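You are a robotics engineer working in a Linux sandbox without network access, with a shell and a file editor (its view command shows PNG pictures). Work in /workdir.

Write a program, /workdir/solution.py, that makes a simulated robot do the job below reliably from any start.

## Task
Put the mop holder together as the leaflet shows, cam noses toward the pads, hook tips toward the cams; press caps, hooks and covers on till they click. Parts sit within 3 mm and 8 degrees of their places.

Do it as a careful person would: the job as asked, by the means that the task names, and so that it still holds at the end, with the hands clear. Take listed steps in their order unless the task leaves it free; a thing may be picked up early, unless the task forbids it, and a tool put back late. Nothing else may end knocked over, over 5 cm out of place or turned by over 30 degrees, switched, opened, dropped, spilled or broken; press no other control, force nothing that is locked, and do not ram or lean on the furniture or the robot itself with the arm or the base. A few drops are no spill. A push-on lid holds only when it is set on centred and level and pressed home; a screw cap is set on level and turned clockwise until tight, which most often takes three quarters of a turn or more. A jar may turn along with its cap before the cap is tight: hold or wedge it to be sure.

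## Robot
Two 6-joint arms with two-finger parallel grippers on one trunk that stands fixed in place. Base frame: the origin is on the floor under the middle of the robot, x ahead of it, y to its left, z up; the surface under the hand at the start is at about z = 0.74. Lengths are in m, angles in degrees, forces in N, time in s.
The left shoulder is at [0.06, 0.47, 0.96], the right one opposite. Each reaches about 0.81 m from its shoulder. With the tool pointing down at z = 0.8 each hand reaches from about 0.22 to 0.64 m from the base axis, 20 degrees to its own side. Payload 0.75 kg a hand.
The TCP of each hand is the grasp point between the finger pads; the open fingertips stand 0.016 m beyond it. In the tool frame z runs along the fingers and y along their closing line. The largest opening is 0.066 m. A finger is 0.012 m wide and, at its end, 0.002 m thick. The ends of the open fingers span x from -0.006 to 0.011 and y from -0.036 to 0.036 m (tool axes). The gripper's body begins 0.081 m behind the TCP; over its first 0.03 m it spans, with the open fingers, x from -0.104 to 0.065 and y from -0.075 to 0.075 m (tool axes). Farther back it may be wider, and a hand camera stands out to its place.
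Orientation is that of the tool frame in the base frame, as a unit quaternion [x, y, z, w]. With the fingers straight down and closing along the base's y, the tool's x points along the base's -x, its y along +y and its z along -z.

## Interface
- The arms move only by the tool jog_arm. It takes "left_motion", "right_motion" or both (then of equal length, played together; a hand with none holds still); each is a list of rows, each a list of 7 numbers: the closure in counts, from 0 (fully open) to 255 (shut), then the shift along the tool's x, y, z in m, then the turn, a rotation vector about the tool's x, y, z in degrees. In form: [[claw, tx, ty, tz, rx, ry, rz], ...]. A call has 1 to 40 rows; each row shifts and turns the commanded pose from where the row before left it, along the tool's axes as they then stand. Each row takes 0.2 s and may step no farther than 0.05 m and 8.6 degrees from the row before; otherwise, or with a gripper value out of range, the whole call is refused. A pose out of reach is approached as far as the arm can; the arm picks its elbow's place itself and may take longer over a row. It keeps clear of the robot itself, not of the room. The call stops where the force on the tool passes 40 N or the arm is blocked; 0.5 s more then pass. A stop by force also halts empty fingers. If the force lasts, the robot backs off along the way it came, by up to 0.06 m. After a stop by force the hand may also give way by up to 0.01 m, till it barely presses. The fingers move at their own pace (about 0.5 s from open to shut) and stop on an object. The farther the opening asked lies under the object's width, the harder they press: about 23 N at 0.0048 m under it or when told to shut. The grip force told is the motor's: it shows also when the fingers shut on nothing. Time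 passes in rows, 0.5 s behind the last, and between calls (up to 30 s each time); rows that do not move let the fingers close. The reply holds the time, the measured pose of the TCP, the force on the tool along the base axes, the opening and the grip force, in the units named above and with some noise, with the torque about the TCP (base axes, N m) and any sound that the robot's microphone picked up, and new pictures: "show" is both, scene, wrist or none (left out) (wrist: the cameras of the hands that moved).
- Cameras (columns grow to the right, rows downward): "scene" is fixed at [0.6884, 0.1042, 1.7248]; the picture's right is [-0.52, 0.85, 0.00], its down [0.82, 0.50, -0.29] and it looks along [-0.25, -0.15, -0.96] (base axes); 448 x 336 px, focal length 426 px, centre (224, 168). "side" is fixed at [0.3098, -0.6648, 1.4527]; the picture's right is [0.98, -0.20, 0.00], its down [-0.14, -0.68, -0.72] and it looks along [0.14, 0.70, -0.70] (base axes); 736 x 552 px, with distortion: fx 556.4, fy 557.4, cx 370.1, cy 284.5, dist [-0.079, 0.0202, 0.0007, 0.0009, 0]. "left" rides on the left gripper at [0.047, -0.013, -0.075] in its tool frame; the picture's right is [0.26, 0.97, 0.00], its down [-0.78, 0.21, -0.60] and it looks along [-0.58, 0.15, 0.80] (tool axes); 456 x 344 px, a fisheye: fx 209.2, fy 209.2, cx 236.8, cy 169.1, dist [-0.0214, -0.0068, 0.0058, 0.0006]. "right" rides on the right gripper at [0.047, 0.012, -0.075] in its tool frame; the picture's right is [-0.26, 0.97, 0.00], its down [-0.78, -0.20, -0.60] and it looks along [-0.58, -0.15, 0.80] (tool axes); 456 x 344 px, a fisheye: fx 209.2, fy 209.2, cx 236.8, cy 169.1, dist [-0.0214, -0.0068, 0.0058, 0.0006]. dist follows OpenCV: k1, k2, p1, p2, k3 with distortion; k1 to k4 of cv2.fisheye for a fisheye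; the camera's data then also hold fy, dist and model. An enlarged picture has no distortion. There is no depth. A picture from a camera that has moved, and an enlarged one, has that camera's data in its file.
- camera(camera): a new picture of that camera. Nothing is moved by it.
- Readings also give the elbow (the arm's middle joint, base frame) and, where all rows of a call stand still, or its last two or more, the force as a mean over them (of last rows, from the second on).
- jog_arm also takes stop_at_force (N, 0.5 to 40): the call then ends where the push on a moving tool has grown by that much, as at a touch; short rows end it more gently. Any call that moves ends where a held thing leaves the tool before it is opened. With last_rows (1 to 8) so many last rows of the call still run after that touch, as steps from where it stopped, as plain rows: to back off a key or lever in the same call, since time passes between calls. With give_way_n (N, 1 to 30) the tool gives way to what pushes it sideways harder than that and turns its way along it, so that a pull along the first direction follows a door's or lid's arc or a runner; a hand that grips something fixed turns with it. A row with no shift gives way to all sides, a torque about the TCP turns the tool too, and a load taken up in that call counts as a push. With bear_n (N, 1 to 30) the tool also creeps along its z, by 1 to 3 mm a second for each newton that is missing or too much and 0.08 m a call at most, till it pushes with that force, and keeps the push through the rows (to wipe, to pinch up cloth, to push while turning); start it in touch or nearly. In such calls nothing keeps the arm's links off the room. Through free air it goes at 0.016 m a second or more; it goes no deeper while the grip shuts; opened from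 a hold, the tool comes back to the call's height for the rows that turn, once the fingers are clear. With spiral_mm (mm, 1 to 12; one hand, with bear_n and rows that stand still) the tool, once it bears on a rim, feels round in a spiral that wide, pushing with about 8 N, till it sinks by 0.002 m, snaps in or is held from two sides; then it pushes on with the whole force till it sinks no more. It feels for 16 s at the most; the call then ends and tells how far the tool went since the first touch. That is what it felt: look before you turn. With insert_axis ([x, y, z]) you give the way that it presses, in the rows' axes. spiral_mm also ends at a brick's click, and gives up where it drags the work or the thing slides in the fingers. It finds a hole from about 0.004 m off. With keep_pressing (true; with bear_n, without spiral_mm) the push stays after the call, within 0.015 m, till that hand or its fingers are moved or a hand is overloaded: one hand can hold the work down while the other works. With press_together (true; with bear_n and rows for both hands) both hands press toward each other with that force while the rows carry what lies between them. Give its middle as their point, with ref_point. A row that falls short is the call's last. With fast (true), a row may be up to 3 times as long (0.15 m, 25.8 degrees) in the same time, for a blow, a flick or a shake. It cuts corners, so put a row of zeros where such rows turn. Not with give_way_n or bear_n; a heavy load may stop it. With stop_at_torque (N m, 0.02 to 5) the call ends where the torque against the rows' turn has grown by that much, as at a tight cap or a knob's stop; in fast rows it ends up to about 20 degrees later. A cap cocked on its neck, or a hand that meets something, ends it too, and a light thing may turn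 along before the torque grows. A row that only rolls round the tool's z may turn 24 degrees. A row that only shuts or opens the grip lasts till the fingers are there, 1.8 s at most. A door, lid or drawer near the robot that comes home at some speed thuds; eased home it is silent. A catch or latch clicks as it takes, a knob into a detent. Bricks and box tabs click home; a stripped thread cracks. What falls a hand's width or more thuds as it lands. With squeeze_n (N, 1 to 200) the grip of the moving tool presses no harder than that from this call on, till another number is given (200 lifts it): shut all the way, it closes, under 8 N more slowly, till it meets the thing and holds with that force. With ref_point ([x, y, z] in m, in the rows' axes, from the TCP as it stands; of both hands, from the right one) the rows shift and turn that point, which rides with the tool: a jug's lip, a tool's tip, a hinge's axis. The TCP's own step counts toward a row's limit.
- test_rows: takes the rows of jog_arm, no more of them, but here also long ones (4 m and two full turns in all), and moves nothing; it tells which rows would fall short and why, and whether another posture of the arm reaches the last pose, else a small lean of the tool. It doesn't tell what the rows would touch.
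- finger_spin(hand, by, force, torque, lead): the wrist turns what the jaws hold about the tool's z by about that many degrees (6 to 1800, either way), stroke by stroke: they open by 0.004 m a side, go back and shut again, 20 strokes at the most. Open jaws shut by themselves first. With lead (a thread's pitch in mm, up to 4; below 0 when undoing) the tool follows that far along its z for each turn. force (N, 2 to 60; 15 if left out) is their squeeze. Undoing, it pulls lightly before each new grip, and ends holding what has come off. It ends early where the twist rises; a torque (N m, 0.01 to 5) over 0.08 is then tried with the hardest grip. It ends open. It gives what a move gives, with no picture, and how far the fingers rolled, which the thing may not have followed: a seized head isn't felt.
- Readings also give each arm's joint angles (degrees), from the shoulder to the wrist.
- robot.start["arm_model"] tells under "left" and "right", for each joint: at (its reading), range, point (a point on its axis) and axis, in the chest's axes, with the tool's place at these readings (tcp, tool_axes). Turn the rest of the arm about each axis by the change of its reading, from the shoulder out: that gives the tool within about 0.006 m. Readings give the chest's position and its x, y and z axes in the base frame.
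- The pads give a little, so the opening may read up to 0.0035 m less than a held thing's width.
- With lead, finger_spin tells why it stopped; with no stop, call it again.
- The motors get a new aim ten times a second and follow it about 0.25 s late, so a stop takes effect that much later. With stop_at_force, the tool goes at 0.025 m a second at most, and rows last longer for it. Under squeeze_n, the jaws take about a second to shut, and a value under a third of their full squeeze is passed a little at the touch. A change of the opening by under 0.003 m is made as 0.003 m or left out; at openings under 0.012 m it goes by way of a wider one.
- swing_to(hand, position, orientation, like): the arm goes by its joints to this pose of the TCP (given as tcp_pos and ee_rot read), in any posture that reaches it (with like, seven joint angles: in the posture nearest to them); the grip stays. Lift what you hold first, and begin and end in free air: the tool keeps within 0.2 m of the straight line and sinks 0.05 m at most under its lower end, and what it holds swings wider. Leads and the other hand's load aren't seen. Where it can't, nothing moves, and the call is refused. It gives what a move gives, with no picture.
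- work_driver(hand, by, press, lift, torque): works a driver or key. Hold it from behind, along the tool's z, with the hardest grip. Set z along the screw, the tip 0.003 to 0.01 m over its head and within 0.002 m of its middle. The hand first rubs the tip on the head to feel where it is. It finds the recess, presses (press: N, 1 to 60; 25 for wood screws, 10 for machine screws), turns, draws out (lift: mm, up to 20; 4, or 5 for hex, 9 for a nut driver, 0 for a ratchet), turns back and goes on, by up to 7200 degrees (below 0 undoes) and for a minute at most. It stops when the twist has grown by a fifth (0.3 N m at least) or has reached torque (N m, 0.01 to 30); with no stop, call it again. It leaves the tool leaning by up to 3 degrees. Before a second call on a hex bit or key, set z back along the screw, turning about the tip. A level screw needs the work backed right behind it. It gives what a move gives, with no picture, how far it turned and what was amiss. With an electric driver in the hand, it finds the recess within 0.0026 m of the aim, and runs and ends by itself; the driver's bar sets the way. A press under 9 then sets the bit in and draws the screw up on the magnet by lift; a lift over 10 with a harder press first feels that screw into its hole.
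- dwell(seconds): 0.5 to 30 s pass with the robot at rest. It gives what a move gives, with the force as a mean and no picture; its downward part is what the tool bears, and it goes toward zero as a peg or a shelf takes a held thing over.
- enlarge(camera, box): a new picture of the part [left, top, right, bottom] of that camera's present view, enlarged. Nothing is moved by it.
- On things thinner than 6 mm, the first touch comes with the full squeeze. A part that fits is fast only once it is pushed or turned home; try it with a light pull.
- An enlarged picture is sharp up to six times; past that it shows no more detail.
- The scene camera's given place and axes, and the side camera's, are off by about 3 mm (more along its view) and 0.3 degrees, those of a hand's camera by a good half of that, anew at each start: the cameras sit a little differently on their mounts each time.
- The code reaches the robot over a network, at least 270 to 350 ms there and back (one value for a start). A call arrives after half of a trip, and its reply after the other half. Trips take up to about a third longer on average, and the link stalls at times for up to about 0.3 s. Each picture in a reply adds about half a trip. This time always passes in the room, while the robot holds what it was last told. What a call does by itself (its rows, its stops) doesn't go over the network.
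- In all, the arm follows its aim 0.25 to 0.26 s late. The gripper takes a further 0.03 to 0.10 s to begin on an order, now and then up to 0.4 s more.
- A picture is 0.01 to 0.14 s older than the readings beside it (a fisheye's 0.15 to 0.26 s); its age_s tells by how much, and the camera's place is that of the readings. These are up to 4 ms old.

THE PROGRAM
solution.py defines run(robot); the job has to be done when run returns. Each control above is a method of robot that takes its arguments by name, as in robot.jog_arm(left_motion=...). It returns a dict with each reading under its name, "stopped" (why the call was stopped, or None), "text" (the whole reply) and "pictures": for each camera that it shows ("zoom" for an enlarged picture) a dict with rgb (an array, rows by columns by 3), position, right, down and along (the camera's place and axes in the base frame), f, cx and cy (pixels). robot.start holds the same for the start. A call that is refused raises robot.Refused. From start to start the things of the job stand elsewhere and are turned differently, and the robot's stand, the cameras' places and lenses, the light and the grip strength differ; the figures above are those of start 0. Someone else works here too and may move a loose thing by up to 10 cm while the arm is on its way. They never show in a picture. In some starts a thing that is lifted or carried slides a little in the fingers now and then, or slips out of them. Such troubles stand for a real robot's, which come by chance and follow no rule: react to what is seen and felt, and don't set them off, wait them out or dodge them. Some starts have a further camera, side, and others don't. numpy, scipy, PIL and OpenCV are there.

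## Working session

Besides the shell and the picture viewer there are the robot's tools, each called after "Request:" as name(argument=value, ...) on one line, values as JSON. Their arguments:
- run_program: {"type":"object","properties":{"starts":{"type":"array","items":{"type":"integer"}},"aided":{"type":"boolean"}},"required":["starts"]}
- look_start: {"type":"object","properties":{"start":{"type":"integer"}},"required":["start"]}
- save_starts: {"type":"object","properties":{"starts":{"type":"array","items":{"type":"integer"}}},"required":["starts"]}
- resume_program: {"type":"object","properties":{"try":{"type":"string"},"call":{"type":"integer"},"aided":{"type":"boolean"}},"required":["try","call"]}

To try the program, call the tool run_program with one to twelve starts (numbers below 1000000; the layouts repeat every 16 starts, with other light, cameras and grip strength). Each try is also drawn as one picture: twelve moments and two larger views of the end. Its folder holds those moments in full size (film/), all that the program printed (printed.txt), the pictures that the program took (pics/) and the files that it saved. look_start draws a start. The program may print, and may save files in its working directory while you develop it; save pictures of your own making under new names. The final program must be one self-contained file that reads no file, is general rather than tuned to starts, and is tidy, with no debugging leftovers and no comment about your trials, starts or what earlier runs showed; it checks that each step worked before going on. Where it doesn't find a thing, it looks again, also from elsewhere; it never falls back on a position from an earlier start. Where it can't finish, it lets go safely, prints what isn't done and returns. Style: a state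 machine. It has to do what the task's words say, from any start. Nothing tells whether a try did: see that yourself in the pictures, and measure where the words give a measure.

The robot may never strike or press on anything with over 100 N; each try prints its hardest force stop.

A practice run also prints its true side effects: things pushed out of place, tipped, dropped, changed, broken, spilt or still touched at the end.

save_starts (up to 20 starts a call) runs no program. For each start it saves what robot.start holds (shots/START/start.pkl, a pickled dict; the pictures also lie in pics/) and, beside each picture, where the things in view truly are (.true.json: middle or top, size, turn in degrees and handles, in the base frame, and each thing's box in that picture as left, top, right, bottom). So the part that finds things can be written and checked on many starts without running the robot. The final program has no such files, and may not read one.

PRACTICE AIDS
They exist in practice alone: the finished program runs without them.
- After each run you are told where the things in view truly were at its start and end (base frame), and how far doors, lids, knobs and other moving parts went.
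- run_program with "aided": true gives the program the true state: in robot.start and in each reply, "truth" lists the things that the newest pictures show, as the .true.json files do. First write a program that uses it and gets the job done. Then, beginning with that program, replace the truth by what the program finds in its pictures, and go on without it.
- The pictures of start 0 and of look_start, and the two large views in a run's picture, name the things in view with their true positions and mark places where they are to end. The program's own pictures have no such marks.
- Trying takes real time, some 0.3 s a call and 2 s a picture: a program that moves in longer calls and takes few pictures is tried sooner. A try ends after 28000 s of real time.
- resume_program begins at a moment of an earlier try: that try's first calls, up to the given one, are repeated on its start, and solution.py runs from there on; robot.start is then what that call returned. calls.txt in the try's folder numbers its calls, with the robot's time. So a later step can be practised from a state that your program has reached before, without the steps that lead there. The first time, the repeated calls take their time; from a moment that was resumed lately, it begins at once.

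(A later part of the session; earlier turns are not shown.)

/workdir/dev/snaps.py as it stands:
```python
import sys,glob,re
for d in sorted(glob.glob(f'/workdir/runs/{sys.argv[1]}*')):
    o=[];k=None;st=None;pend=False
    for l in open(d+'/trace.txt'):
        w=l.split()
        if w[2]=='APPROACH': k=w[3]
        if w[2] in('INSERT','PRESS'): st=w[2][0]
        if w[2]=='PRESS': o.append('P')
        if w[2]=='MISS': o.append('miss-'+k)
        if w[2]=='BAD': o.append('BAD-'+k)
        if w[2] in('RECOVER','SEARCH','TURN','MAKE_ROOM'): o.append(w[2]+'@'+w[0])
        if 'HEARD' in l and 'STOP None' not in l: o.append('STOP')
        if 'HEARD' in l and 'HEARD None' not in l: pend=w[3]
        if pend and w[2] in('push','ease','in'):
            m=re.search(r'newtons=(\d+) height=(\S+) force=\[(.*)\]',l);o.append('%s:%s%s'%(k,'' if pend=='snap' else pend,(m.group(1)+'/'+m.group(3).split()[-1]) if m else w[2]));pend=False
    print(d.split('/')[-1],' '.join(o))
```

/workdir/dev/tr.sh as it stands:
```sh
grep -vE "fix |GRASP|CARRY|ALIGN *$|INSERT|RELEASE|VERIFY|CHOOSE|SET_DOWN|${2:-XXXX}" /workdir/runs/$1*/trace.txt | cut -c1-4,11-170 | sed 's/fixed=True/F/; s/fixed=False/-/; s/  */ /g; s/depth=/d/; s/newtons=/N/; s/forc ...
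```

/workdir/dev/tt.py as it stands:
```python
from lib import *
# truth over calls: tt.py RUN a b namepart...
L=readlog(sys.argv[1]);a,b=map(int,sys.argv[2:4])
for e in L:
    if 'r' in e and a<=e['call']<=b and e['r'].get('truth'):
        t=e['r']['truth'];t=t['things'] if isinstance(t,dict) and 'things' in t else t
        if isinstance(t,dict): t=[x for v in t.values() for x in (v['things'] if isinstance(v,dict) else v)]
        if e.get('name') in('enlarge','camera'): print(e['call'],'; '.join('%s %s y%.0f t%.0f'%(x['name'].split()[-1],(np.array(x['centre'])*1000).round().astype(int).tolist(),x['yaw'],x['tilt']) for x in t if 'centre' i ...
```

Request:
run_program(starts=[51,53,54,55,57,58,59,61,62,63,42,41], aided=true)

```text
start 51: the program ran to its end; ended at 1142 s after 744 calls; force stops 0; side effects: none; picture: runs/020_start51/film.png
truly, at the start (base frame, m): grip cam middle [0.543, 0.337, 0.761], turned 152.0 degrees; grip pad middle [0.595, -0.009, 0.763], turned 72.0 degrees; grip cam middle [0.621, 0.419, 0.761], turned -23.0 degrees; grip pad middle [0.374, -0.041, 0.763], turned -161.0 degrees; grip cam middle [0.629, 0.354, 0.761], turned -140.0 degrees; grip pad middle [0.617, -0.214, 0.763], turned 21.0 degrees; cam cap middle [0.485, 0.432, 0.756], turned 77.0 degrees; cam cap middle [0.48, 0.336, 0.756], turned -85.0 degrees; cam cap middle [0.375, 0.472, 0.756], turned -89.0 degrees; tool hook middle [0.42, -0.085, 0.782], turned -90.0 degrees; tool hook middle [0.42, -0.145, 0.782], turned -90.0 degrees; tool hook middle [0.42, -0.205, 0.782], turned -90.0 degrees; screw cover middle [0.329, 0.185, 0.756], turned 46.0 degrees; screw cover middle [0.319, -0.003, 0.756], turned 15.0 degrees; mop holder work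 board middle [0.485, 0.095, 0.751], turned -90.0 degrees; holder rail middle [0.515, 0.095, 0.769], turned -90.0 degrees
truly, at the end (base frame, m): grip cam middle [0.531, 0.11, 0.769], turned -91.0 degrees; grip pad middle [0.528, 0.063, 0.771], turned 90.0 degrees; grip cam middle [0.53, 0.011, 0.769], turned -90.0 degrees; grip pad middle [0.528, -0.037, 0.771], turned -90.0 degrees; grip cam middle [0.53, 0.211, 0.769], turned -90.0 degrees; grip pad middle [0.528, 0.163, 0.771], turned 90.0 degrees; cam cap middle [0.53, 0.116, 0.789], turned 45.0 degrees; cam cap middle [0.53, 0.016, 0.789], turned -69.0 degrees; cam cap middle [0.53, 0.216, 0.789], turned -40.0 degrees; tool hook middle [0.489, 0.116, 0.785], turned -90.0 degrees; tool hook middle [0.489, 0.216, 0.785], turned -90.0 degrees; tool hook middle [0.489, 0.016, 0.785], turned -89.0 degrees; screw cover middle [0.514, 0.263, 0.765], turned 90.0 degrees; screw cover middle [0.514, -0.071, 0.765], turned -90.0 degrees; folded blue t-shirt middle [0.43, -0.46, 0.771], turned -89.0 degrees; security tag middle [0.345, -0.608, 0.751], turned -65.0 degrees

start 53: the program ran to its end; ended at 1210 s after 799 calls; force stops 0; side effects: none; picture: runs/020_start53/film.png
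truly, at the start (base frame, m): grip cam middle [0.423, 0.29, 0.761], turned -158.0 degrees; grip pad middle [0.594, -0.012, 0.763], turned -169.0 degrees; grip cam middle [0.501, 0.25, 0.761], turned 134.0 degrees; grip pad middle [0.379, -0.33, 0.763], turned 159.0 degrees; grip cam middle [0.426, 0.341, 0.761], turned -172.0 degrees; grip pad middle [0.354, -0.255, 0.763], turned -11.0 degrees; cam cap middle [0.569, 0.211, 0.756], turned 15.0 degrees; cam cap middle [0.626, 0.351, 0.756], turned 86.0 degrees; cam cap middle [0.618, 0.051, 0.756], turned 125.0 degrees; tool hook middle [0.42, -0.235, 0.782], turned -90.0 degrees; tool hook middle [0.42, -0.295, 0.782], turned -90.0 degrees; tool hook middle [0.42, -0.355, 0.782], turned -90.0 degrees; screw cover middle [0.348, 0.082, 0.756], turned 69.0 degrees; screw cover middle [0.619, -0.193, 0.756], turned -61.0 degrees; mop holder work board middle [0.485, -0.055, 0.751], turned -90.0 degrees; holder rail middle [0.515, -0.055, 0.769], turned -90.0 degrees
truly, at the end (base frame, m): grip cam middle [0.53, -0.141, 0.769], turned -90.0 degrees; grip pad middle [0.528, 0.012, 0.771], turned 90.0 degrees; grip cam middle [0.531, -0.041, 0.769], turned -89.0 degrees; grip pad middle [0.528, -0.188, 0.771], turned 90.0 degrees; grip cam middle [0.53, 0.06, 0.769], turned -92.0 degrees; grip pad middle [0.528, -0.088, 0.771], turned 90.0 degrees; cam cap middle [0.53, -0.135, 0.789], turned -39.0 degrees; cam cap middle [0.531, -0.035, 0.789], turned -19.0 degrees; cam cap middle [0.531, 0.065, 0.789], turned 140.0 degrees; tool hook middle [0.489, -0.135, 0.785], turned -90.0 degrees; tool hook middle [0.49, -0.035, 0.785], turned -90.0 degrees; tool hook middle [0.49, 0.065, 0.785], turned -90.0 degrees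; screw cover middle [0.514, -0.222, 0.765], turned 90.0 degrees; screw cover middle [0.515, 0.112, 0.765], turned -90.0 degrees; glass spray bottle middle [0.336, 0.655, 0.816], turned -78.0 degrees; folded blue t-shirt middle [0.43, -0.61, 0.771], turned -89.0 degrees

start 54: the program ran to its end; ended at 1071 s after 734 calls; force stops 0; side effects: none; picture: runs/020_start54/film.png
truly, at the start (base frame, m): grip cam middle [0.496, 0.382, 0.761], turned 70.0 degrees; grip pad middle [0.372, -0.049, 0.763], turned 157.0 degrees; grip cam middle [0.593, 0.346, 0.761], turned 112.0 degrees; grip pad middle [0.344, -0.143, 0.763], turned -179.0 degrees; grip cam middle [0.615, 0.447, 0.761], turned -170.0 degrees; grip pad middle [0.595, -0.166, 0.763], turned 82.0 degrees; cam cap middle [0.57, 0.291, 0.756], turned 36.0 degrees; cam cap middle [0.47, 0.445, 0.756], turned -83.0 degrees; cam cap middle [0.613, 0.213, 0.756], turned 92.0 degrees; tool hook middle [0.42, -0.135, 0.782], turned -90.0 degrees; tool hook middle [0.42, -0.195, 0.782], turned -90.0 degrees; tool hook middle [0.42, -0.255, 0.782], turned -90.0 degrees; screw cover middle [0.386, 0.25, 0.756], turned 77.0 degrees; screw cover middle [0.319, 0.065, 0.756], turned 12.0 degrees; mop holder work board middle [0.485, 0.045, 0.751], turned -90.0 degrees; holder rail middle [0.515, 0.045, 0.769], turned -90.0 degrees
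truly, at the end (base frame, m): grip cam middle [0.533, -0.042, 0.769], turned -88.0 degrees; grip pad middle [0.53, 0.011, 0.771], turned 90.0 degrees; grip cam middle [0.532, 0.058, 0.769], turned -92.0 degrees; grip pad middle [0.53, 0.111, 0.771], turned -90.0 degrees; grip cam middle [0.532, 0.159, 0.769], turned -89.0 degrees; grip pad middle [0.53, -0.089, 0.771], turned 90.0 degrees; cam cap middle [0.531, 0.164, 0.789], turned 19.0 degrees; cam cap middle [0.532, 0.064, 0.789], turned 144.0 degrees; cam cap middle [0.532, -0.036, 0.789], turned 107.0 degrees; tool hook middle [0.491, 0.064, 0.785], turned -89.0 degrees; tool hook middle [0.491, -0.036, 0.785], turned -91.0 degrees; tool hook middle [0.49, 0.164, 0.785], turned -89.0 degrees; screw cover middle [0.515, 0.211, 0.765], turned 90.0 degrees; screw cover middle [0.516, -0.123, 0.765], turned 90.0 degrees; folded blue t-shirt middle [0.43, -0.51, 0.771], turned -89.0 degrees; glass spray bottle middle [0.336, 0.755, 0.816], turned -78.0 degrees

start 55: the program ran to its end; ended at 1108 s after 721 calls; force stops 0; side effects: none; picture: runs/020_start55/film.png
truly, at the start (base frame, m): grip cam middle [0.414, 0.318, 0.761], turned -76.0 degrees; grip pad middle [0.342, 0.036, 0.763], turned 174.0 degrees; grip cam middle [0.545, 0.28, 0.761], turned 105.0 degrees; grip pad middle [0.378, -0.331, 0.763], turned 94.0 degrees; grip cam middle [0.476, 0.391, 0.761], turned 140.0 degrees; grip pad middle [0.594, -0.284, 0.763], turned 108.0 degrees; cam cap middle [0.597, 0.338, 0.756], turned 24.0 degrees; cam cap middle [0.482, 0.451, 0.756], turned 117.0 degrees; cam cap middle [0.603, 0.15, 0.756], turned -8.0 degrees; tool hook middle [0.42, -0.135, 0.782], turned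 -90.0 degrees; tool hook middle [0.42, -0.195, 0.782], turned -90.0 degrees; tool hook middle [0.42, -0.255, 0.782], turned -90.0 degrees; screw cover middle [0.634, 0.219, 0.756], turned 138.0 degrees; screw cover middle [0.304, -0.173, 0.755], turned 38.0 degrees; mop holder work board middle [0.485, 0.045, 0.751], turned -90.0 degrees; holder rail middle [0.515, 0.045, 0.769], turned -90.0 degrees
truly, at the end (base frame, m): grip cam middle [0.532, -0.042, 0.769], turned -91.0 degrees; grip pad middle [0.529, 0.011, 0.771], turned 90.0 degrees; grip cam middle [0.532, 0.158, 0.769], turned -89.0 degrees; grip pad middle [0.53, 0.111, 0.771], turned 90.0 degrees; grip cam middle [0.531, 0.059, 0.769], turned -92.0 degrees; grip pad middle [0.529, -0.089, 0.771], turned 90.0 degrees; cam cap middle [0.531, -0.036, 0.789], turned 38.0 degrees; cam cap middle [0.531, 0.164, 0.789], turned 102.0 degrees; cam cap middle [0.531, 0.064, 0.789], turned -5.0 degrees; tool hook middle [0.49, 0.064, 0.785], turned -90.0 degrees; tool hook middle [0.49, 0.164, 0.785], turned -89.0 degrees; tool hook middle [0.49, -0.036, 0.785], turned -90.0 degrees; screw cover middle [0.515, 0.211, 0.765], turned 90.0 degrees; screw cover middle [0.515, -0.123, 0.765], turned 90.0 degrees; folded blue t-shirt middle [0.43, -0.51, 0.771], turned -89.0 degrees; folded blue t-shirt middle [0.44, -0.506, 0.75], turned -91.0 degrees

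start 57: the program ran to its end; ended at 999 s after 645 calls; force stops 0; side effects: none; picture: runs/020_start57/film.png
truly, at the start (base frame, m): grip cam middle [0.567, 0.41, 0.761], turned 126.0 degrees; grip pad middle [0.412, -0.362, 0.763], turned 85.0 degrees; grip cam middle [0.501, 0.447, 0.761], turned 177.0 degrees; grip pad middle [0.325, -0.189, 0.763], turned -147.0 degrees; grip cam middle [0.545, 0.351, 0.761], turned 177.0 degrees; grip pad middle [0.324, -0.14, 0.763], turned 68.0 degrees; cam cap middle [0.404, 0.427, 0.756], turned -175.0 degrees; cam cap middle [0.4, 0.285, 0.756], turned -113.0 degrees; cam cap middle [0.29, 0.25, 0.756], turned -141.0 degrees; tool hook middle [0.37, -0.135, 0.782], turned -90.0 degrees; tool hook middle [0.37, -0.195, 0.782], turned -90.0 degrees; tool hook middle [0.37, -0.255, 0.782], turned -90.0 degrees; screw cover middle [0.351, 0.203, 0.756], turned 27.0 degrees; screw cover middle [0.563, -0.164, 0.756], turned -117.0 degrees; mop holder work board middle [0.435, 0.045, 0.751], turned -90.0 degrees; holder rail middle [0.465, 0.045, 0.769], turned -90.0 degrees
truly, at the end (base frame, m): grip cam middle [0.481, 0.059, 0.769], turned -90.0 degrees; grip pad middle [0.479, 0.011, 0.771], turned -90.0 degrees; grip cam middle [0.481, 0.159, 0.769], turned -90.0 degrees; grip pad middle [0.479, -0.089, 0.771], turned -90.0 degrees; grip cam middle [0.481, -0.041, 0.769], turned -90.0 degrees; grip pad middle [0.479, 0.111, 0.771], turned 89.0 degrees; cam cap middle [0.481, 0.164, 0.789], turned -140.0 degrees; cam cap middle [0.481, -0.036, 0.789], turned -85.0 degrees; cam cap middle [0.481, 0.064, 0.789], turned -99.0 degrees; tool hook middle [0.44, 0.064, 0.785], turned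 -90.0 degrees; tool hook middle [0.44, 0.164, 0.785], turned -90.0 degrees; tool hook middle [0.44, -0.036, 0.785], turned -90.0 degrees; screw cover middle [0.465, 0.211, 0.765], turned -90.0 degrees; screw cover middle [0.465, -0.123, 0.765], turned -90.0 degrees; folded blue t-shirt middle [0.38, -0.51, 0.771], turned -89.0 degrees; folded blue t-shirt middle [0.39, -0.506, 0.75], turned -91.0 degrees

start 58: the program ran to its end; ended at 1239 s after 798 calls; force stops 0; side effects: none; picture: runs/020_start58/film.png
truly, at the start (base frame, m): grip cam middle [0.654, 0.288, 0.761], turned 150.0 degrees; grip pad middle [0.373, -0.165, 0.763], turned -144.0 degrees; grip cam middle [0.493, 0.347, 0.761], turned 135.0 degrees; grip pad middle [0.392, -0.334, 0.763], turned -108.0 degrees; grip cam middle [0.534, 0.181, 0.761], turned -52.0 degrees; grip pad middle [0.43, -0.17, 0.763], turned -17.0 degrees; cam cap middle [0.599, 0.26, 0.756], turned 23.0 degrees; cam cap middle [0.639, 0.337, 0.756], turned 14.0 degrees; cam cap middle [0.352, 0.072, 0.752], turned 44.0 degrees; tool hook middle [0.47, -0.235, 0.782], turned -90.0 degrees; tool hook middle [0.47, -0.295, 0.782], turned -90.0 degrees; tool hook middle [0.47, -0.355, 0.782], turned -90.0 degrees; screw cover middle [0.416, 0.124, 0.756], turned -30.0 degrees; screw cover middle [0.4, 0.017, 0.756], turned -163.0 degrees; mop holder work board middle [0.535, -0.055, 0.751], turned -90.0 degrees; holder rail middle [0.565, -0.055, 0.769], turned -90.0 degrees
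truly, at the end (base frame, m): grip cam middle [0.581, 0.058, 0.769], turned -92.0 degrees; grip pad middle [0.579, 0.012, 0.771], turned -90.0 degrees; grip cam middle [0.581, -0.141, 0.769], turned -88.0 degrees; grip pad middle [0.579, -0.189, 0.771], turned -90.0 degrees; grip cam middle [0.581, -0.041, 0.769], turned -89.0 degrees; grip pad middle [0.579, -0.088, 0.771], turned 90.0 degrees; cam cap middle [0.581, -0.136, 0.789], turned -32.0 degrees; cam cap middle [0.581, 0.064, 0.789], turned -109.0 degrees; cam cap middle [0.581, -0.036, 0.789], turned -69.0 degrees; tool hook middle [0.54, 0.064, 0.785], turned -90.0 degrees; tool hook middle [0.54, -0.036, 0.785], turned -90.0 degrees; tool hook middle [0.54, -0.136, 0.785], turned -90.0 degrees; screw cover middle [0.565, -0.223, 0.765], turned -90.0 degrees; screw cover middle [0.565, 0.111, 0.765], turned 90.0 degrees; glass spray bottle middle [0.386, 0.655, 0.816], turned -78.0 degrees; folded blue t-shirt middle [0.48, -0.61, 0.771], turned -89.0 degrees

start 59: the program ran to its end; ended at 1076 s after 767 calls; force stops 0; side effects: none; picture: runs/020_start59/film.png
truly, at the start (base frame, m): grip cam middle [0.407, 0.308, 0.761], turned -90.0 degrees; grip pad middle [0.615, -0.233, 0.763], turned -106.0 degrees; grip cam middle [0.626, 0.251, 0.761], turned -131.0 degrees; grip pad middle [0.613, -0.398, 0.763], turned -14.0 degrees; grip cam middle [0.45, 0.24, 0.761], turned 56.0 degrees; grip pad middle [0.283, -0.17, 0.746], turned 153.0 degrees; cam cap middle [0.521, 0.239, 0.756], turned -19.0 degrees; cam cap middle [0.634, 0.184, 0.756], turned -19.0 degrees; cam cap middle [0.618, 0.125, 0.756], turned 34.0 degrees; tool hook middle [0.42, -0.235, 0.782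], turned -90.0 degrees; tool hook middle [0.42, -0.295, 0.782], turned -90.0 degrees; tool hook middle [0.42, -0.355, 0.782], turned -90.0 degrees; screw cover middle [0.324, 0.088, 0.756], turned -67.0 degrees; screw cover middle [0.359, 0.0, 0.756], turned -25.0 degrees; glass spray bottle middle [0.336, 0.655, 0.816], turned -78.0 degrees; pink sponge middle [0.332, 0.76, 0.77], turned -94.0 degrees
truly, at the end (base frame, m): grip cam middle [0.53, -0.141, 0.769], turned -90.0 degrees; grip pad middle [0.529, 0.011, 0.771], turned -90.0 degrees; grip cam middle [0.531, 0.059, 0.769], turned -90.0 degrees; grip pad middle [0.529, -0.088, 0.771], turned 90.0 degrees; grip cam middle [0.53, -0.042, 0.769], turned -94.0 degrees; grip pad middle [0.528, -0.188, 0.771], turned -90.0 degrees; cam cap middle [0.53, -0.136, 0.789], turned -67.0 degrees; cam cap middle [0.531, 0.064, 0.789], turned -34.0 degrees; cam cap middle [0.531, -0.036, 0.789], turned 37.0 degrees; tool hook middle [0.49, -0.035, 0.785], turned -90.0 degrees; tool hook middle [0.489, -0.135, 0.785], turned -90.0 degrees; tool hook middle [0.49, 0.065, 0.785], turned -90.0 degrees; screw cover middle [0.515, 0.112, 0.765], turned -90.0 degrees; screw cover middle [0.514, -0.222, 0.765], turned 90.0 degrees; glass spray bottle middle [0.336, 0.655, 0.816], turned -78.0 degrees; folded blue t-shirt middle [0.43, -0.61, 0.771], turned -89.0 degrees

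start 61: the program ran to its end; ended at 991 s after 646 calls; force stops 0; side effects: none; picture: runs/020_start61/film.png
truly, at the start (base frame, m): grip cam middle [0.411, 0.315, 0.761], turned -159.0 degrees; grip pad middle [0.403, -0.098, 0.763], turned -74.0 degrees; grip cam middle [0.603, 0.42, 0.761], turned -68.0 degrees; grip pad middle [0.399, -0.333, 0.763], turned 103.0 degrees; grip cam middle [0.486, 0.417, 0.761], turned 60.0 degrees; grip pad middle [0.606, -0.181, 0.763], turned -7.0 degrees; cam cap middle [0.52, 0.33, 0.756], turned -10.0 degrees; cam cap middle [0.625, 0.369, 0.756], turned 28.0 degrees; cam cap middle [0.367, 0.368, 0.756], turned 176.0 degrees; tool hook middle [0.42, -0.135, 0.782], turned -90.0 degrees; tool hook middle [0.42, -0.195, 0.782], turned -90.0 degrees; tool hook middle [0.42, -0.255, 0.782], turned -90.0 degrees; screw cover middle [0.377, 0.202, 0.756], turned 49.0 degrees; screw cover middle [0.419, 0.018, 0.756], turned -161.0 degrees; mop holder work board middle [0.485, 0.045, 0.751], turned -90.0 degrees; holder rail middle [0.515, 0.045, 0.769], turned -90.0 degrees
truly, at the end (base frame, m): grip cam middle [0.531, -0.042, 0.769], turned -92.0 degrees; grip pad middle [0.529, 0.011, 0.771], turned -90.0 degrees; grip cam middle [0.53, 0.159, 0.769], turned -91.0 degrees; grip pad middle [0.529, 0.111, 0.771], turned 90.0 degrees; grip cam middle [0.531, 0.059, 0.769], turned -90.0 degrees; grip pad middle [0.529, -0.088, 0.771], turned 90.0 degrees; cam cap middle [0.531, 0.064, 0.789], turned -55.0 degrees; cam cap middle [0.532, -0.036, 0.789], turned 27.0 degrees; cam cap middle [0.531, 0.164, 0.789], turned 160.0 degrees; tool hook middle [0.49, 0.164, 0.785], turned -89.0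 degrees; tool hook middle [0.491, -0.036, 0.785], turned -90.0 degrees; tool hook middle [0.49, 0.064, 0.785], turned -89.0 degrees; screw cover middle [0.514, 0.211, 0.765], turned 90.0 degrees; screw cover middle [0.516, -0.123, 0.765], turned -90.0 degrees; folded blue t-shirt middle [0.43, -0.51, 0.771], turned -89.0 degrees; glass spray bottle middle [0.336, 0.755, 0.816], turned -78.0 degrees

start 62: the program ran to its end; ended at 1067 s after 719 calls; force stops 0; side effects: none; picture: runs/020_start62/film.png
truly, at the start (base frame, m): grip cam middle [0.553, 0.232, 0.761], turned 177.0 degrees; grip pad middle [0.526, -0.421, 0.763], turned -8.0 degrees; grip cam middle [0.545, 0.176, 0.761], turned 132.0 degrees; grip pad middle [0.325, -0.293, 0.763], turned 90.0 degrees; grip cam middle [0.408, 0.244, 0.761], turned -163.0 degrees; grip pad middle [0.324, -0.365, 0.763], turned -41.0 degrees; cam cap middle [0.414, 0.161, 0.756], turned 107.0 degrees; cam cap middle [0.441, 0.301, 0.756], turned 96.0 degrees; cam cap middle [0.304, 0.248, 0.756], turned -169.0 degrees; tool hook middle [0.37, -0.285, 0.782], turned -90.0 degrees; tool hook middle [0.37, -0.345, 0.782], turned -90.0 degrees; tool hook middle [0.37, -0.405, 0.782], turned -90.0 degrees; screw cover middle [0.35, 0.113, 0.756], turned 14.0 degrees; screw cover middle [0.374, -0.202, 0.756], turned -85.0 degrees; mop holder work board middle [0.435, -0.105, 0.751], turned -90.0 degrees; holder rail middle [0.465, -0.105, 0.769], turned -90.0 degrees
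truly, at the end (base frame, m): grip cam middle [0.48, -0.191, 0.769], turned -90.0 degrees; grip pad middle [0.478, -0.038, 0.771], turned 90.0 degrees; grip cam middle [0.48, -0.09, 0.769], turned -91.0 degrees; grip pad middle [0.479, -0.138, 0.771], turned -90.0 degrees; grip cam middle [0.481, 0.009, 0.769], turned -90.0 degrees; grip pad middle [0.478, -0.238, 0.771], turned -90.0 degrees; cam cap middle [0.48, -0.085, 0.789], turned 136.0 degrees; cam cap middle [0.481, 0.015, 0.789], turned -6.0 degrees; cam cap middle [0.48, -0.185, 0.789], turned 153.0 degrees; tool hook middle [0.44, 0.015, 0.785], turned -90.0 degrees; tool hook middle [0.439, -0.085, 0.785], turned -90.0 degrees; tool hook middle [0.439, -0.185, 0.785], turned -91.0 degrees; screw cover middle [0.465, 0.062, 0.765], turned -90.0 degrees; screw cover middle [0.464, -0.272, 0.765], turned -90.0 degrees; glass spray bottle middle [0.286, 0.605, 0.816], turned -78.0 degrees; folded blue t-shirt middle [0.38, -0.66, 0.771], turned -89.0 degrees

start 63: the program ran to its end; ended at 1094 s after 704 calls; force stops 0; side effects: none; picture: runs/020_start63/film.png
truly, at the start (base frame, m): grip cam middle [0.474, 0.361, 0.761], turned -9.0 degrees; grip pad middle [0.396, -0.056, 0.763], turned -12.0 degrees; grip cam middle [0.415, 0.361, 0.761], turned 149.0 degrees; grip pad middle [0.609, -0.373, 0.763], turned -19.0 degrees; grip cam middle [0.601, 0.337, 0.761], turned -176.0 degrees; grip pad middle [0.462, -0.346, 0.763], turned -122.0 degrees; cam cap middle [0.489, 0.255, 0.756], turned 162.0 degrees; cam cap middle [0.403, 0.237, 0.756], turned -157.0 degrees; cam cap middle [0.354, 0.176, 0.756], turned -70.0 degrees; tool hook middle [0.42, -0.185, 0.782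], turned -90.0 degrees; tool hook middle [0.42, -0.245, 0.782], turned -90.0 degrees; tool hook middle [0.42, -0.305, 0.782], turned -90.0 degrees; screw cover middle [0.333, 0.129, 0.756], turned -74.0 degrees; screw cover middle [0.634, 0.065, 0.756], turned 161.0 degrees; mop holder work board middle [0.485, -0.005, 0.751], turned -90.0 degrees; holder rail middle [0.515, -0.005, 0.769], turned -90.0 degrees
truly, at the end (base frame, m): grip cam middle [0.53, 0.111, 0.769], turned -90.0 degrees; grip pad middle [0.528, 0.062, 0.771], turned -90.0 degrees; grip cam middle [0.53, 0.011, 0.769], turned -91.0 degrees; grip pad middle [0.528, -0.037, 0.771], turned 90.0 degrees; grip cam middle [0.531, -0.09, 0.769], turned -89.0 degrees; grip pad middle [0.529, -0.137, 0.771], turned -90.0 degrees; cam cap middle [0.531, 0.016, 0.789], turned 105.0 degrees; cam cap middle [0.531, -0.084, 0.789], turned 167.0 degrees; cam cap middle [0.53, 0.116, 0.789], turned -55.0 degrees; tool hook middle [0.49, 0.016, 0.785], turned -90.0 degrees; tool hook middle [0.489, 0.116, 0.785], turned -89.0 degrees; tool hook middle [0.49, -0.084, 0.785], turned -90.0 degrees; screw cover middle [0.515, -0.171, 0.765], turned -90.0 degrees; screw cover middle [0.514, 0.163, 0.765], turned 91.0 degrees; folded blue t-shirt middle [0.43, -0.56, 0.771], turned -89.0 degrees; glass spray bottle middle [0.336, 0.705, 0.816], turned -78.0 degrees

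start 42: the program ran to its end; ended at 1223 s after 777 calls; force stops 0; side effects: none; picture: runs/020_start42/film.png
truly, at the start (base frame, m): grip cam middle [0.654, 0.288, 0.761], turned 150.0 degrees; grip pad middle [0.373, -0.165, 0.763], turned -144.0 degrees; grip cam middle [0.493, 0.347, 0.761], turned 135.0 degrees; grip pad middle [0.392, -0.334, 0.763], turned -108.0 degrees; grip cam middle [0.534, 0.181, 0.761], turned -52.0 degrees; grip pad middle [0.43, -0.17, 0.763], turned -17.0 degrees; cam cap middle [0.599, 0.26, 0.756], turned 23.0 degrees; cam cap middle [0.639, 0.337, 0.756], turned 14.0 degrees; cam cap middle [0.352, 0.072, 0.752], turned 44.0 degrees; tool hook middle [0.47, -0.235, 0.782], turned -90.0 degrees; tool hook middle [0.47, -0.295, 0.782], turned -90.0 degrees; tool hook middle [0.47, -0.355, 0.782], turned -90.0 degrees; screw cover middle [0.416, 0.124, 0.756], turned -30.0 degrees; screw cover middle [0.4, 0.017, 0.756], turned -163.0 degrees; mop holder work board middle [0.535, -0.055, 0.751], turned -90.0 degrees; holder rail middle [0.565, -0.055, 0.769], turned -90.0 degrees
truly, at the end (base frame, m): grip cam middle [0.58, 0.061, 0.769], turned -92.0 degrees; grip pad middle [0.578, 0.013, 0.771], turned -89.0 degrees; grip cam middle [0.58, -0.14, 0.769], turned -90.0 degrees; grip pad middle [0.578, -0.187, 0.771], turned -91.0 degrees; grip cam middle [0.581, -0.04, 0.769], turned -88.0 degrees; grip pad middle [0.578, -0.088, 0.771], turned 89.0 degrees; cam cap middle [0.58, 0.066, 0.789], turned -2.0 degrees; cam cap middle [0.58, -0.134, 0.789], turned -122.0 degrees; cam cap middle [0.58, -0.034, 0.789], turned -78.0 degrees; tool hook middle [0.539, 0.066, 0.785], turned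 -90.0 degrees; tool hook middle [0.539, -0.034, 0.785], turned -90.0 degrees; tool hook middle [0.539, -0.134, 0.785], turned -90.0 degrees; screw cover middle [0.564, -0.221, 0.765], turned -89.0 degrees; screw cover middle [0.564, 0.113, 0.765], turned 91.0 degrees; glass spray bottle middle [0.386, 0.655, 0.816], turned -78.0 degrees; folded blue t-shirt middle [0.48, -0.61, 0.771], turned -89.0 degrees

start 41: the program ran to its end; ended at 1043 s after 681 calls; force stops 0; side effects: none; picture: runs/020_start41/film.png
truly, at the start (base frame, m): grip cam middle [0.567, 0.41, 0.761], turned 126.0 degrees; grip pad middle [0.412, -0.362, 0.763], turned 85.0 degrees; grip cam middle [0.501, 0.447, 0.761], turned 177.0 degrees; grip pad middle [0.325, -0.189, 0.763], turned -147.0 degrees; grip cam middle [0.545, 0.351, 0.761], turned 177.0 degrees; grip pad middle [0.324, -0.14, 0.763], turned 68.0 degrees; cam cap middle [0.404, 0.427, 0.756], turned -175.0 degrees; cam cap middle [0.4, 0.285, 0.756], turned -113.0 degrees; cam cap middle [0.29, 0.25, 0.756], turned -141.0 degrees; tool hook middle [0.37, -0.135, 0.782], turned -90.0 degrees; tool hook middle [0.37, -0.195, 0.782], turned -90.0 degrees; tool hook middle [0.37, -0.255, 0.782], turned -90.0 degrees; screw cover middle [0.351, 0.203, 0.756], turned 27.0 degrees; screw cover middle [0.563, -0.164, 0.756], turned -117.0 degrees; mop holder work board middle [0.435, 0.045, 0.751], turned -90.0 degrees; holder rail middle [0.465, 0.045, 0.769], turned -90.0 degrees
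truly, at the end (base frame, m): grip cam middle [0.481, 0.059, 0.769], turned -86.0 degrees; grip pad middle [0.479, 0.111, 0.771], turned 91.0 degrees; grip cam middle [0.48, 0.159, 0.769], turned -89.0 degrees; grip pad middle [0.48, -0.088, 0.771], turned -90.0 degrees; grip cam middle [0.481, -0.041, 0.769], turned -94.0 degrees; grip pad middle [0.48, 0.012, 0.771], turned 90.0 degrees; cam cap middle [0.48, 0.165, 0.789], turned -148.0 degrees; cam cap middle [0.482, -0.035, 0.789], turned -69.0 degrees; cam cap middle [0.481, 0.065, 0.789], turned -98.0 degrees; tool hook middle [0.439, 0.164, 0.785], turned -89.0 degrees; tool hook middle [0.441, -0.036, 0.785], turned -90.0 degrees; tool hook middle [0.44, 0.064, 0.785], turned -89.0 degrees; screw cover middle [0.464, 0.211, 0.765], turned -90.0 degrees; screw cover middle [0.466, -0.123, 0.765], turned -90.0 degrees; folded blue t-shirt middle [0.38, -0.51, 0.771], turned -89.0 degrees; folded blue t-shirt middle [0.39, -0.506, 0.75], turned -91.0 degrees
```

```bash
cd /workdir/dev && python3 snaps.py 020; cat ../runs/020*/printed.txt | head; for d in ../runs/020*; do echo -n "$(basename $d) snaps=$(grep -c 'HEARD snap' $d/trace.txt) "; grep -E "held" $d/trace.txt | awk '{for(i=1;i<=NF;i++) if($i ~ /^chi=/){split($i,a,"="); if(a[2]>14) printf "%s:%.0f ", $1, a[2]}}'; echo; done
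```

```text
020_start41 miss-cam BAD-pad cap:19/21.8 cap:19/23.1 cap:14/19.3 RECOVER@455 SEARCH@459 hook:9/14.1 hook:9/15.2 hook:9/14.4 P cover:19/22.2 cover:9/13.2
020_start42 BAD-pad cap:14/21.6 cap:19/20.6 cap:4/6.7 hook:19/21.4 hook:14/20.6 hook:14/18.7 P cover:14/15.9 P cover:9/13.9
020_start51 miss-cam miss-cam miss-cam miss-cam BAD-pad BAD-pad TURN@395 cap:9/13.8 cap:9/15.6 cap:14/19.1 hook:9/12.9 hook:14/19.4 hook:19/24.7 P cover:14/19.2 cover:4/10.5
020_start53 miss-cam BAD-pad cap:14/19.9 miss-cap cap:9/16.0 miss-cap cap:9/19.7 hook:19/23.7 hook:19/26.5 hook:4/11.3 P cover:9/12.0 cover:9/16.2
020_start54 miss-pad miss-pad miss-pad miss-pad miss-pad cap:9/16.4 cap:19/19.5 cap:14/19.8 BAD-cap BAD-cap TURN@464 TURN@484 hook:19/20.1 hook:14/19.0 hook:19/24.7 cover:4/11.5 cover:9/16.2
020_start55 SEARCH@43 miss-cam miss-cam MAKE_ROOM@288 SEARCH@288 cap:9/16.6 cap:4/15.9 cap:14/20.8 hook:19/20.0 hook:14/18.1 hook:14/17.7 cover:9/11.4 cover:9/14.8
020_start57 BAD-pad cap:14/19.6 cap:9/14.3 cap:9/17.2 hook:19/20.5 miss-hook hook:9/8.5 hook:14/18.0 P cover:14/19.4 cover:9/15.5
020_start58 miss-cam miss-cam BAD-pad cap:14/19.1 cap:19/19.5 cap:14/18.6 hook:14/19.0 hook:14/20.6 hook:9/13.3 P cover:14/17.8 P cover:9/13.2
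020_start59 miss-cam miss-cam miss-cam miss-cam miss-cam miss-cam miss-cam miss-cam cap:14/19.4 cap:14/18.7 cap:9/14.5 hook:19/20.3 hook:14/19.3 hook:9/14.4 cover:9/14.3 cover:4/9.9
020_start61 miss-cam cap:19/25.8 miss-cap miss-cap cap:9/14.9 cap:14/19.0 hook:14/15.6 hook:14/19.5 hook:14/19.6 cover:4/7.7 cover:4/8.6
020_start62 BAD-cam TURN@116 BAD-pad BAD-pad cap:19/19.0 cap:19/21.2 cap:9/14.5 hook:4/7.8 hook:9/14.0 hook:19/22.4 P cover:14/17.7 P cover:9/13.1
020_start63 cap:14/23.9 cap:4/15.9 cap:14/18.9 hook:9/13.5 hook:19/25.5 hook:9/14.6 P cover:14/19.6 P cover:9/15.1
020_start41 snaps=8 
020_start42 snaps=8 
020_start51 snaps=8 255:16 350:17 
020_start53 snaps=8 287:14 362:14 
020_start54 snaps=8 
020_start55 snaps=8 243:19 
020_start57 snaps=8 202:17 
020_start58 snaps=8 
020_start59 snaps=8 96:16 399:19 
020_start61 snaps=8 184:20 248:18 280:15 
020_start62 snaps=8 89:20 242:18 
020_start63 snaps=8 199:16 237:21 
```

```bash
cd /workdir/dev && N=4 timeout 500 python3 jumps.py 020 | cut -c1-150
```

```text
020_start41
020_start42
020_start51
  302-303 t458 grip cam at [0.53, 0.11, 0.769] by [-2.  1.  0.] yaw -26 hand 57
020_start53
020_start54
  360-361 t494 grip cam at [0.53, 0.06, 0.769] by [ 0. -2.  0.] yaw -9 hand 99
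  360-361 t494 grip cam at [0.53, 0.159, 0.769] by [7. 7. 0.] yaw 109 hand 196
  537-538 t764 grip cam at [0.531, 0.058, 0.769] by [0. 0. 4.] yaw -1 hand 54
  537-538 t764 grip cam at [0.53, 0.159, 0.769] by [0. 0. 5.] yaw 0 hand 100
020_start55
  41-42 t80 grip cam at [0.476, 0.391, 0.761] by [  9. -84.   0.] yaw -29 hand 69
020_start57
  420-421 t658 grip cam at [0.48, 0.16, 0.769] by [ 0. -1.  3.] yaw 0 hand 98
  420-421 t658 grip pad at [0.478, 0.113, 0.771] by [ 1. -2.  3.] yaw 0 hand 61
  420-421 t658 cam cap at [0.48, 0.166, 0.789] by [ 1. -2.  3.] yaw 0 hand 100
  420-421 t658 cam cap at [0.48, 0.066, 0.789] by [ 1. -2.  2.] yaw 0 hand 43
020_start58
020_start59
020_start61
020_start62
020_start63
```

```bash
cd /workdir && for d in runs/020*; do echo "== $(basename $d)"; grep -B1 -A3 "BAD SEAT" $d/trace.txt | grep -E "review|APPROACH|MAKE|SEARCH" | grep -vE "review.* o0.(7[0-9]|8|9).*s0.[6-9].*misfit=\[0.. 0.. 0.. [01]" | cut -c1-4,11-140 | sed 's/  */ /g'; done
```

```text
== 020_start41
 308 review kind=pad o0.72 s0.92 v0.90 misfit=[1.2 1.1 2.7 0.4] rival=0.06
 308 APPROACH pad at [-67. 13. 23.] -> -67 left c5.1 w36 tilt -3>0 q[ 40. 52. 59. 2. 69. -45.]
== 020_start42
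 308 review kind=pad o0.86 s0.84 v0.98 misfit=[0.7 11.1 1.4 0.2] rival=0.14
 308 APPROACH pad at [34. 13. 33.] -> 33 right c8.0 w12 tilt 26>25 q[ 42. 61. 45. -23. 56. 54.]
== 020_start51
 268 review kind=pad o0.95 s0.95 v1.00 misfit=[0.1 2.1 0.5 0.9] rival=-0.08
 268 APPROACH pad at [133. 14. 24.] -> 133 right c8.4 w12 tilt 30>30 q[ 51. 60. 48. -32. 57. 63.]
 374 review kind=cam o0.93 s0.98 v0.91 misfit=[0.4 0.1 0.2 24.6] rival=0.01
 374 review kind=pad o0.72 s0.93 v0.90 misfit=[1.3 1.2 1.9 0.0] rival=0.06
 380 review kind=cam o0.96 s1.00 v0.91 misfit=[0.5 0.4 0.2 0.4] rival=-0.01
== 020_start53
 309 review kind=pad o0.80 s0.97 v0.99 misfit=[0.2 1.8 0.1 0.2] rival=-0.03
 309 APPROACH pad at [-67. 14. 24.] -> -67 left c10.1 w12 tilt -35>-35 q[ 53. 61. 48. -34. 54. -113.]
== 020_start54
 443 review kind=cam o0.54 s0.49 v0.75 misfit=[0.3 0.4 0.3 2.1] rival=-0.01
 443 review kind=cam o0.87 s1.00 v0.75 misfit=[0.3 0.0 0.5 8.8] rival=-0.02
== 020_start55
== 020_start57
 219 review kind=pad o0.86 s0.90 v1.00 misfit=[0.8 4.2 0.5 0.1] rival=0.09
 219 APPROACH pad at [33. 15. 26.] -> 33 left c6.1 w36 tilt 19>20 q[ 42. 57. 51. 20. 59. -51.]
== 020_start58
 335 review kind=pad o0.98 s0.90 v0.97 misfit=[1.1 0.8 5.1 0.4] rival=0.10
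 335 APPROACH pad at [33. 14. 23.] -> 33 right c8.9 w12 tilt 30>30 q[ 44. 58. 53. -30. 50. 61.]
== 020_start59
== 020_start61
== 020_start62
 104 review kind=cam o0.96 s0.97 v0.91 misfit=[0.5 0.5 0.2 6.5] rival=0.00
 104 APPROACH cam at [-15. 16. 20.] -> -20 right c5.2 w28 tilt 5>5 q[ 41. 55. 54. 4. 68. -54.]
 297 review kind=pad o0.78 s0.83 v0.97 misfit=[0.8 1.0 4.7 1.1] rival=0.07
 297 APPROACH pad at [33. 15. 21.] -> 33 right c5.6 w36 tilt 3>0 q[ 38. 49. 65. -0. 67. -55.]
 334 review kind=pad o0.81 s0.86 v0.97 misfit=[1.0 1.7 4.0 0.6] rival=0.08
 334 APPROACH pad at [133. 15. 20.] -> 133 right c5.4 w36 tilt 3>0 q[ 29. 39. 85. -0. 57. -64.]
== 020_start63
```

```bash
cd /workdir && sh dev/tr.sh 020_start59 "CHECK_HOLD|LIFT|saw|hover| at e" | awk '$1>=36 && $1<=175' | cut -c1-110 | sed 's/ 0.0 0.0 0.0\]/]/' | awk '/ease/{printf "%s ", substr($0, index($0,"e[")); next} {print}' | head -70
```

```text
 40 APPROACH cam at [-295 -65 11.] -> -20 left c11.4 w28 tilt 40>40 q[ 40 63 48 36 41 -55.]
e[-1.6 -0.7 -2.4] e[-1.2 -0.4 -0.9] e[0.3 0.2 -1.2] e[-1.2 0.6 -0.7]  51 grip g25.2 width=28.0
 53 held o0.97 s0.77 v0.96 c[0.5 0 -0.1 -0.4 -1.1 0.1] - chi=1.04
 57 held o0.99 s0.83 v0.89 c[0.7 0.1 -0.3 -0.2 -0.9 0.5] F chi=1.31
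 61 held o0.97 s0.78 v0.93 c[0.6 0.1 -0.2 0 -1.0 0.1] F chi=0.79
e[0.8 -0.6 0.1] e[-1.0 -0.2 0.5] e[-0.8 -0.4 1.0] e[-1.4 0.7 0.3] e[-0.1 -0.2 0.5] e[0.4 0.1 -0.3] e[-0.5 0.5 -2.3]  68 in e[1.2 0.7 4.7 0.1 -0.6 -0.4]
 68 MISS 
 70 held o0.99 s0.85 v0.90 c[0.3 0.0 -0.1 -0.6 0.6 0.4] F chi=0.89
 74 held o0.97 s0.80 v0.93 c[0.1 -0.1 0 -0.6 0.5 0] F chi=0.49
e[0.7 1.0 -0.6] e[0.1 -0.3 0.1] e[0.5 0.9 0.6] e[-0.2 0 1.2] e[-0.2 0.2 -0.1] e[0.2 1.6 -0.5] e[-0.6 1.4 -2.8]  81 in e[1.7 1.0 5.8 0.8 -0.2 -0.2]
 81 MISS 
 83 held o0.98 s0.82 v0.89 c[0.2 -0.1 -0.1 -0.9 0.6 0.3] F chi=1.01
 87 held o0.98 s0.81 v0.92 c[0.2 -0.1 0 -0.6 0.6 0.1] F chi=0.62
e[0.0 0.5 -0.5] e[0.0 0.7 1.3] e[0.2 0.6 -0.6] e[-0.4 -0.5 -0.5] e[-0.1 -0.9 1.0] e[-0.3 0.4 -0.6] e[-0.8 0.8 -2.8]  94 in e[2.4 0.8 4.7 0.5 -0.7 -0.4]
 94 MISS 
 96 held o0.98 s0.85 v0.92 c[-1.5 -0.5 0.5 -2.0 6.6 0.8] F chi=15.55
 100 held o0.97 s0.81 v0.93 c[0 0 0.1 0.2 -0.5 0.0] F chi=0.25
e[0.8 1.2 0.4] e[0.5 1.3 -0.4] e[-0.6 0.3 -0.2] e[0.3 1.3 0.1] e[1.4 1.8 -1.1] e[0.3 -0.4 0.3] e[-0.7 1.0 -2.9]  107 in e[1.6 1.3 6.0 0.7 -0.4 0.5]
 107 MISS 
 109 held o0.98 s0.84 v0.92 c[0.0 0 0.0 -0.1 -0.1 0.0] F chi=0.02
 113 held o0.96 s0.81 v0.92 c[0 0 0.1 0.2 -0.4 0.0] F chi=0.15
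e[0.2 2.0 -2.0] e[0.9 0.5 0.3] e[-1.4 -1.3 0.5] e[-0.4 -0.6 1.5] e[0 -0.5 0] e[-0.8 -0.7 -1.1] e[-1.0 0.6 -2.9]  120 in e[1.4 1.4 5.7 0.5 -1.4 -0.1]
 120 MISS 
 122 held o0.97 s0.84 v0.93 c[-0.2 -0.1 0.1 0 0.6 0.0] F chi=0.23
 126 held o0.96 s0.82 v0.93 c[-0.2 -0.1 0.2] F chi=0.07
e[0.0 0.5 -0.1] e[-0.4 1.0 -0.5] e[-1.0 0.4 0.1] e[-0.8 0 0.4] e[-0.6 -0.2 -0.9] e[0.2 -1.1 0.3] e[-0.1 -0.8 0.9]  133 in e[0.5 0.3 0.9 0.1 -0.8 -0.6]
 134 push N0 height=11.9 f[-11.6 10.2 4.7]
 135 push N0 height=5.6 f[-7.0 6.3 3.7]
 136 push N4 height=0.8 f[1.2 0.1 5.9]
 141 review kind=cam o0.96 s0.95 v0.91 misfit=[1.7 0.7 0.1 3.3] rival=00
 141 APPROACH cam at [-362 -111 13.] -> 80 STOPOVER left c10.6 w28 tilt 5>5 q[ 49 59 47 6 71 -52.]
e[-1.2 0 1.4] e[-1.0 -0.3 -0.3] e[-1.0 -0.6 -0.9] e[0.3 -1.2 -0.3]  152 grip g26.0 width=28.0
 154 held o0.97 s0.74 v0.89 c[1.6 0.0 -1.1 0 0.6 0] - chi=2.67
 158 held o0.97 s0.81 v0.93 c[1.5 0.1 -1.1 0.0 0.5 0.0] F chi=2.45
e[-0.9 0 0.3] e[-1.1 0.0 0] e[-0.9 -0.3 -0.4]  164 down e[-0.1 0.6 -0.2 -0.1 -0.4 0.0]
 166 APPROACH cam at [-60 -90 12.] -> 80 right c5.4 w28 tilt 10>10 q[ 32 54 57 11 63 -62.]
e[-0.3 -0.2 -2.9] 
```

```bash
cd /workdir && cat > dev/tw.sh <<'E'
# tw.sh RUN a b : compact trace window
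sh /workdir/dev/tr.sh $1 "CHECK_HOLD|LIFT${4:+|$4}" | awk -v a=$2 -v b=$3 '$1>=a && $1<=b' | cut -c1-130 | sed 's/ 0.0 0.0 0.0\]/]/' | awk '/ease/{printf "%s ", substr($0, index($0,"e[")+1); next} {print}'
E
sh dev/tw.sh 020_start41 440 490; cd dev; python3 tt.py 020_start41 440 475 hook; echo; sh tw.sh 020_start55 280 320
```

```text
 440 review kind=cam o0.88 s0.98 v0.74 misfit=[0.3 0.3 0.3 3.1] rival=01
 440 review kind=pad o0.86 s0.82 v0.89 misfit=[0.1 0.4 0.2 0.2] rival=0.02
 440 review kind=pad o0.82 s0.96 v0.87 misfit=[0.1 0.1 0.1 0.0] rival=02
 440 APPROACH hook at [180 -95 34.] -> -20 left c12.0 w8 tilt 45>45 q[ 33 41 94 73 39 -108.]
 446 saw parts=[('hook', 180, -95, 33), ('hook', 240, -95, 33)]
 446 hover o0.76 s0.73 v0.55 c[0.5 0 -0.3 -0.9 -0.3 0.1] F
[-1.3 0.4 -0.8] [-0.4 -0.8 0.1] [0.4 -0.8 -0.8] [1.1 -0.4 1.0]  454 at e[0.1 -1.1 -0.4 0.3 0 0.1]
 455 grip g13.3 width=8.0
 455 RECOVER 
 459 saw parts=[('hook', 180, -94, 33)]
 459 SEARCH 
 459 APPROACH hook at [300 -95 34.] -> -20 right c12.0 w12 tilt 39>40 q[ 65 63 41 -40 63 82.]
 465 saw parts=[('hook', 299, -95, 35)]
 465 hover o0.98 s0.94 v0.92 c[-1.1 0.3 1.5 0.7 -0.1 0.5] -
[-1.2 -2.0 -0.9] [-0.8 -0.1 -0.4] [0.9 0 -1.2] [0.3 0.6 0.6]  472 at e[0.4 0.2 1.2 -0.1 -0.2 -0.9]
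 473 grip g11.0 width=12.0
 475 held o0.96 s0.65 v0.58 c[0 -0.7 0.3 -0.2 0.1 0] - chi=0.38
 479 held o0.92 s0.69 v0.54 c[-0.5 -0.8 0.0 -0.1 0.7 0.8] F chi=1.77
 483 held o0.86 s0.83 v0.45 c[-0.4 -1.3 -0.1 -1.0 0.5 1.2] F chi=3.84
[-0.1 0.0 -0.2] [0.4 2.3 5.0] [-0.2 1.0 3.2] [0.1 0.6 1.7] [1.1 -0.6 -0.2] [-0.3 0.1 1.1] [-0.6 -0.2 -1.0]  490 in e[0.1 0.6 0.7 -1.5 0 0.5]
440 hook [370, -135, 782] y-90 t0; hook [370, -195, 782] y-90 t0; hook [370, -255, 782] y-90 t0
446 hook [370, -135, 782] y-90 t0; hook [370, -195, 782] y-90 t0; hook [370, -255, 782] y-90 t0
459 hook [370, -135, 782] y-89 t0; hook [370, -195, 782] y-90 t0; hook [370, -255, 782] y-90 t0
465 hook [370, -135, 782] y-89 t0; hook [370, -195, 782] y-90 t0; hook [370, -255, 782] y-90 t0
475 hook [370, -135, 782] y-89 t0; hook [370, -195, 782] y-90 t0; hook [370, -255, 801] y-89 t0

[0.0 -0.1 -0.2] [-0.1 -0.2 0.5]  282 in e[0.1 -0.5 0.1 0.1 0.4 0.1]
 283 push N4 height=-0.3 f[9.5 -5.1 13.2]
 288 review kind=pad o0.89 s0.97 v0.91 misfit=[0.4 0.7 0.4 0.6] rival=01
 288 MAKE_ROOM 
 288 SEARCH 
 292 saw parts=[('cap', -105, 88, 7), ('cover', -174, 119, 7)]
 295 saw parts=[('cap', -406, -32, 7), ('cap', -293, 80, 11), ('cover', -174, 119, 7)]
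 300 saw parts=[('hook', 299, -95, 33), ('hook', 180, -95, 33), ('cover', 217, -211, 7)]
 303 saw parts=[('hook', 180, -94, 33), ('hook', 240, -94, 33), ('hook', 300, -95, 36), ('cover', 219, -210, 8)]
 306 saw parts=[('pad', 328, 78, 14), ('cap', -104, 87, 7), ('cover', -175, 120, 7)]
 306 APPROACH pad at [328 78 14.] -> 133 right c5.9 w36 tilt 15>15 q[ 37 58 48 11 64 -60.]
 309 saw parts=[('pad', 332, 81, 14)]
 309 hover o0.96 s0.80 v1.00 c[-4.9 -1.8 -0.2 0.2 0.3 -3.0] -
[-0.8 0.1 0] [0.6 0.4 0.8] [-0.8 -0.5 0.2] [0.1 0.2 -0.6]  317 at e[0.4 0.2 0 -0.2 -0.6 -0.4]
 318 grip g33.7 width=36.0
 320 held o0.99 s0.67 v0.87 c[1.9 -0.1 -1.8 -0.1 0.4 0.1] F chi=6.41
```

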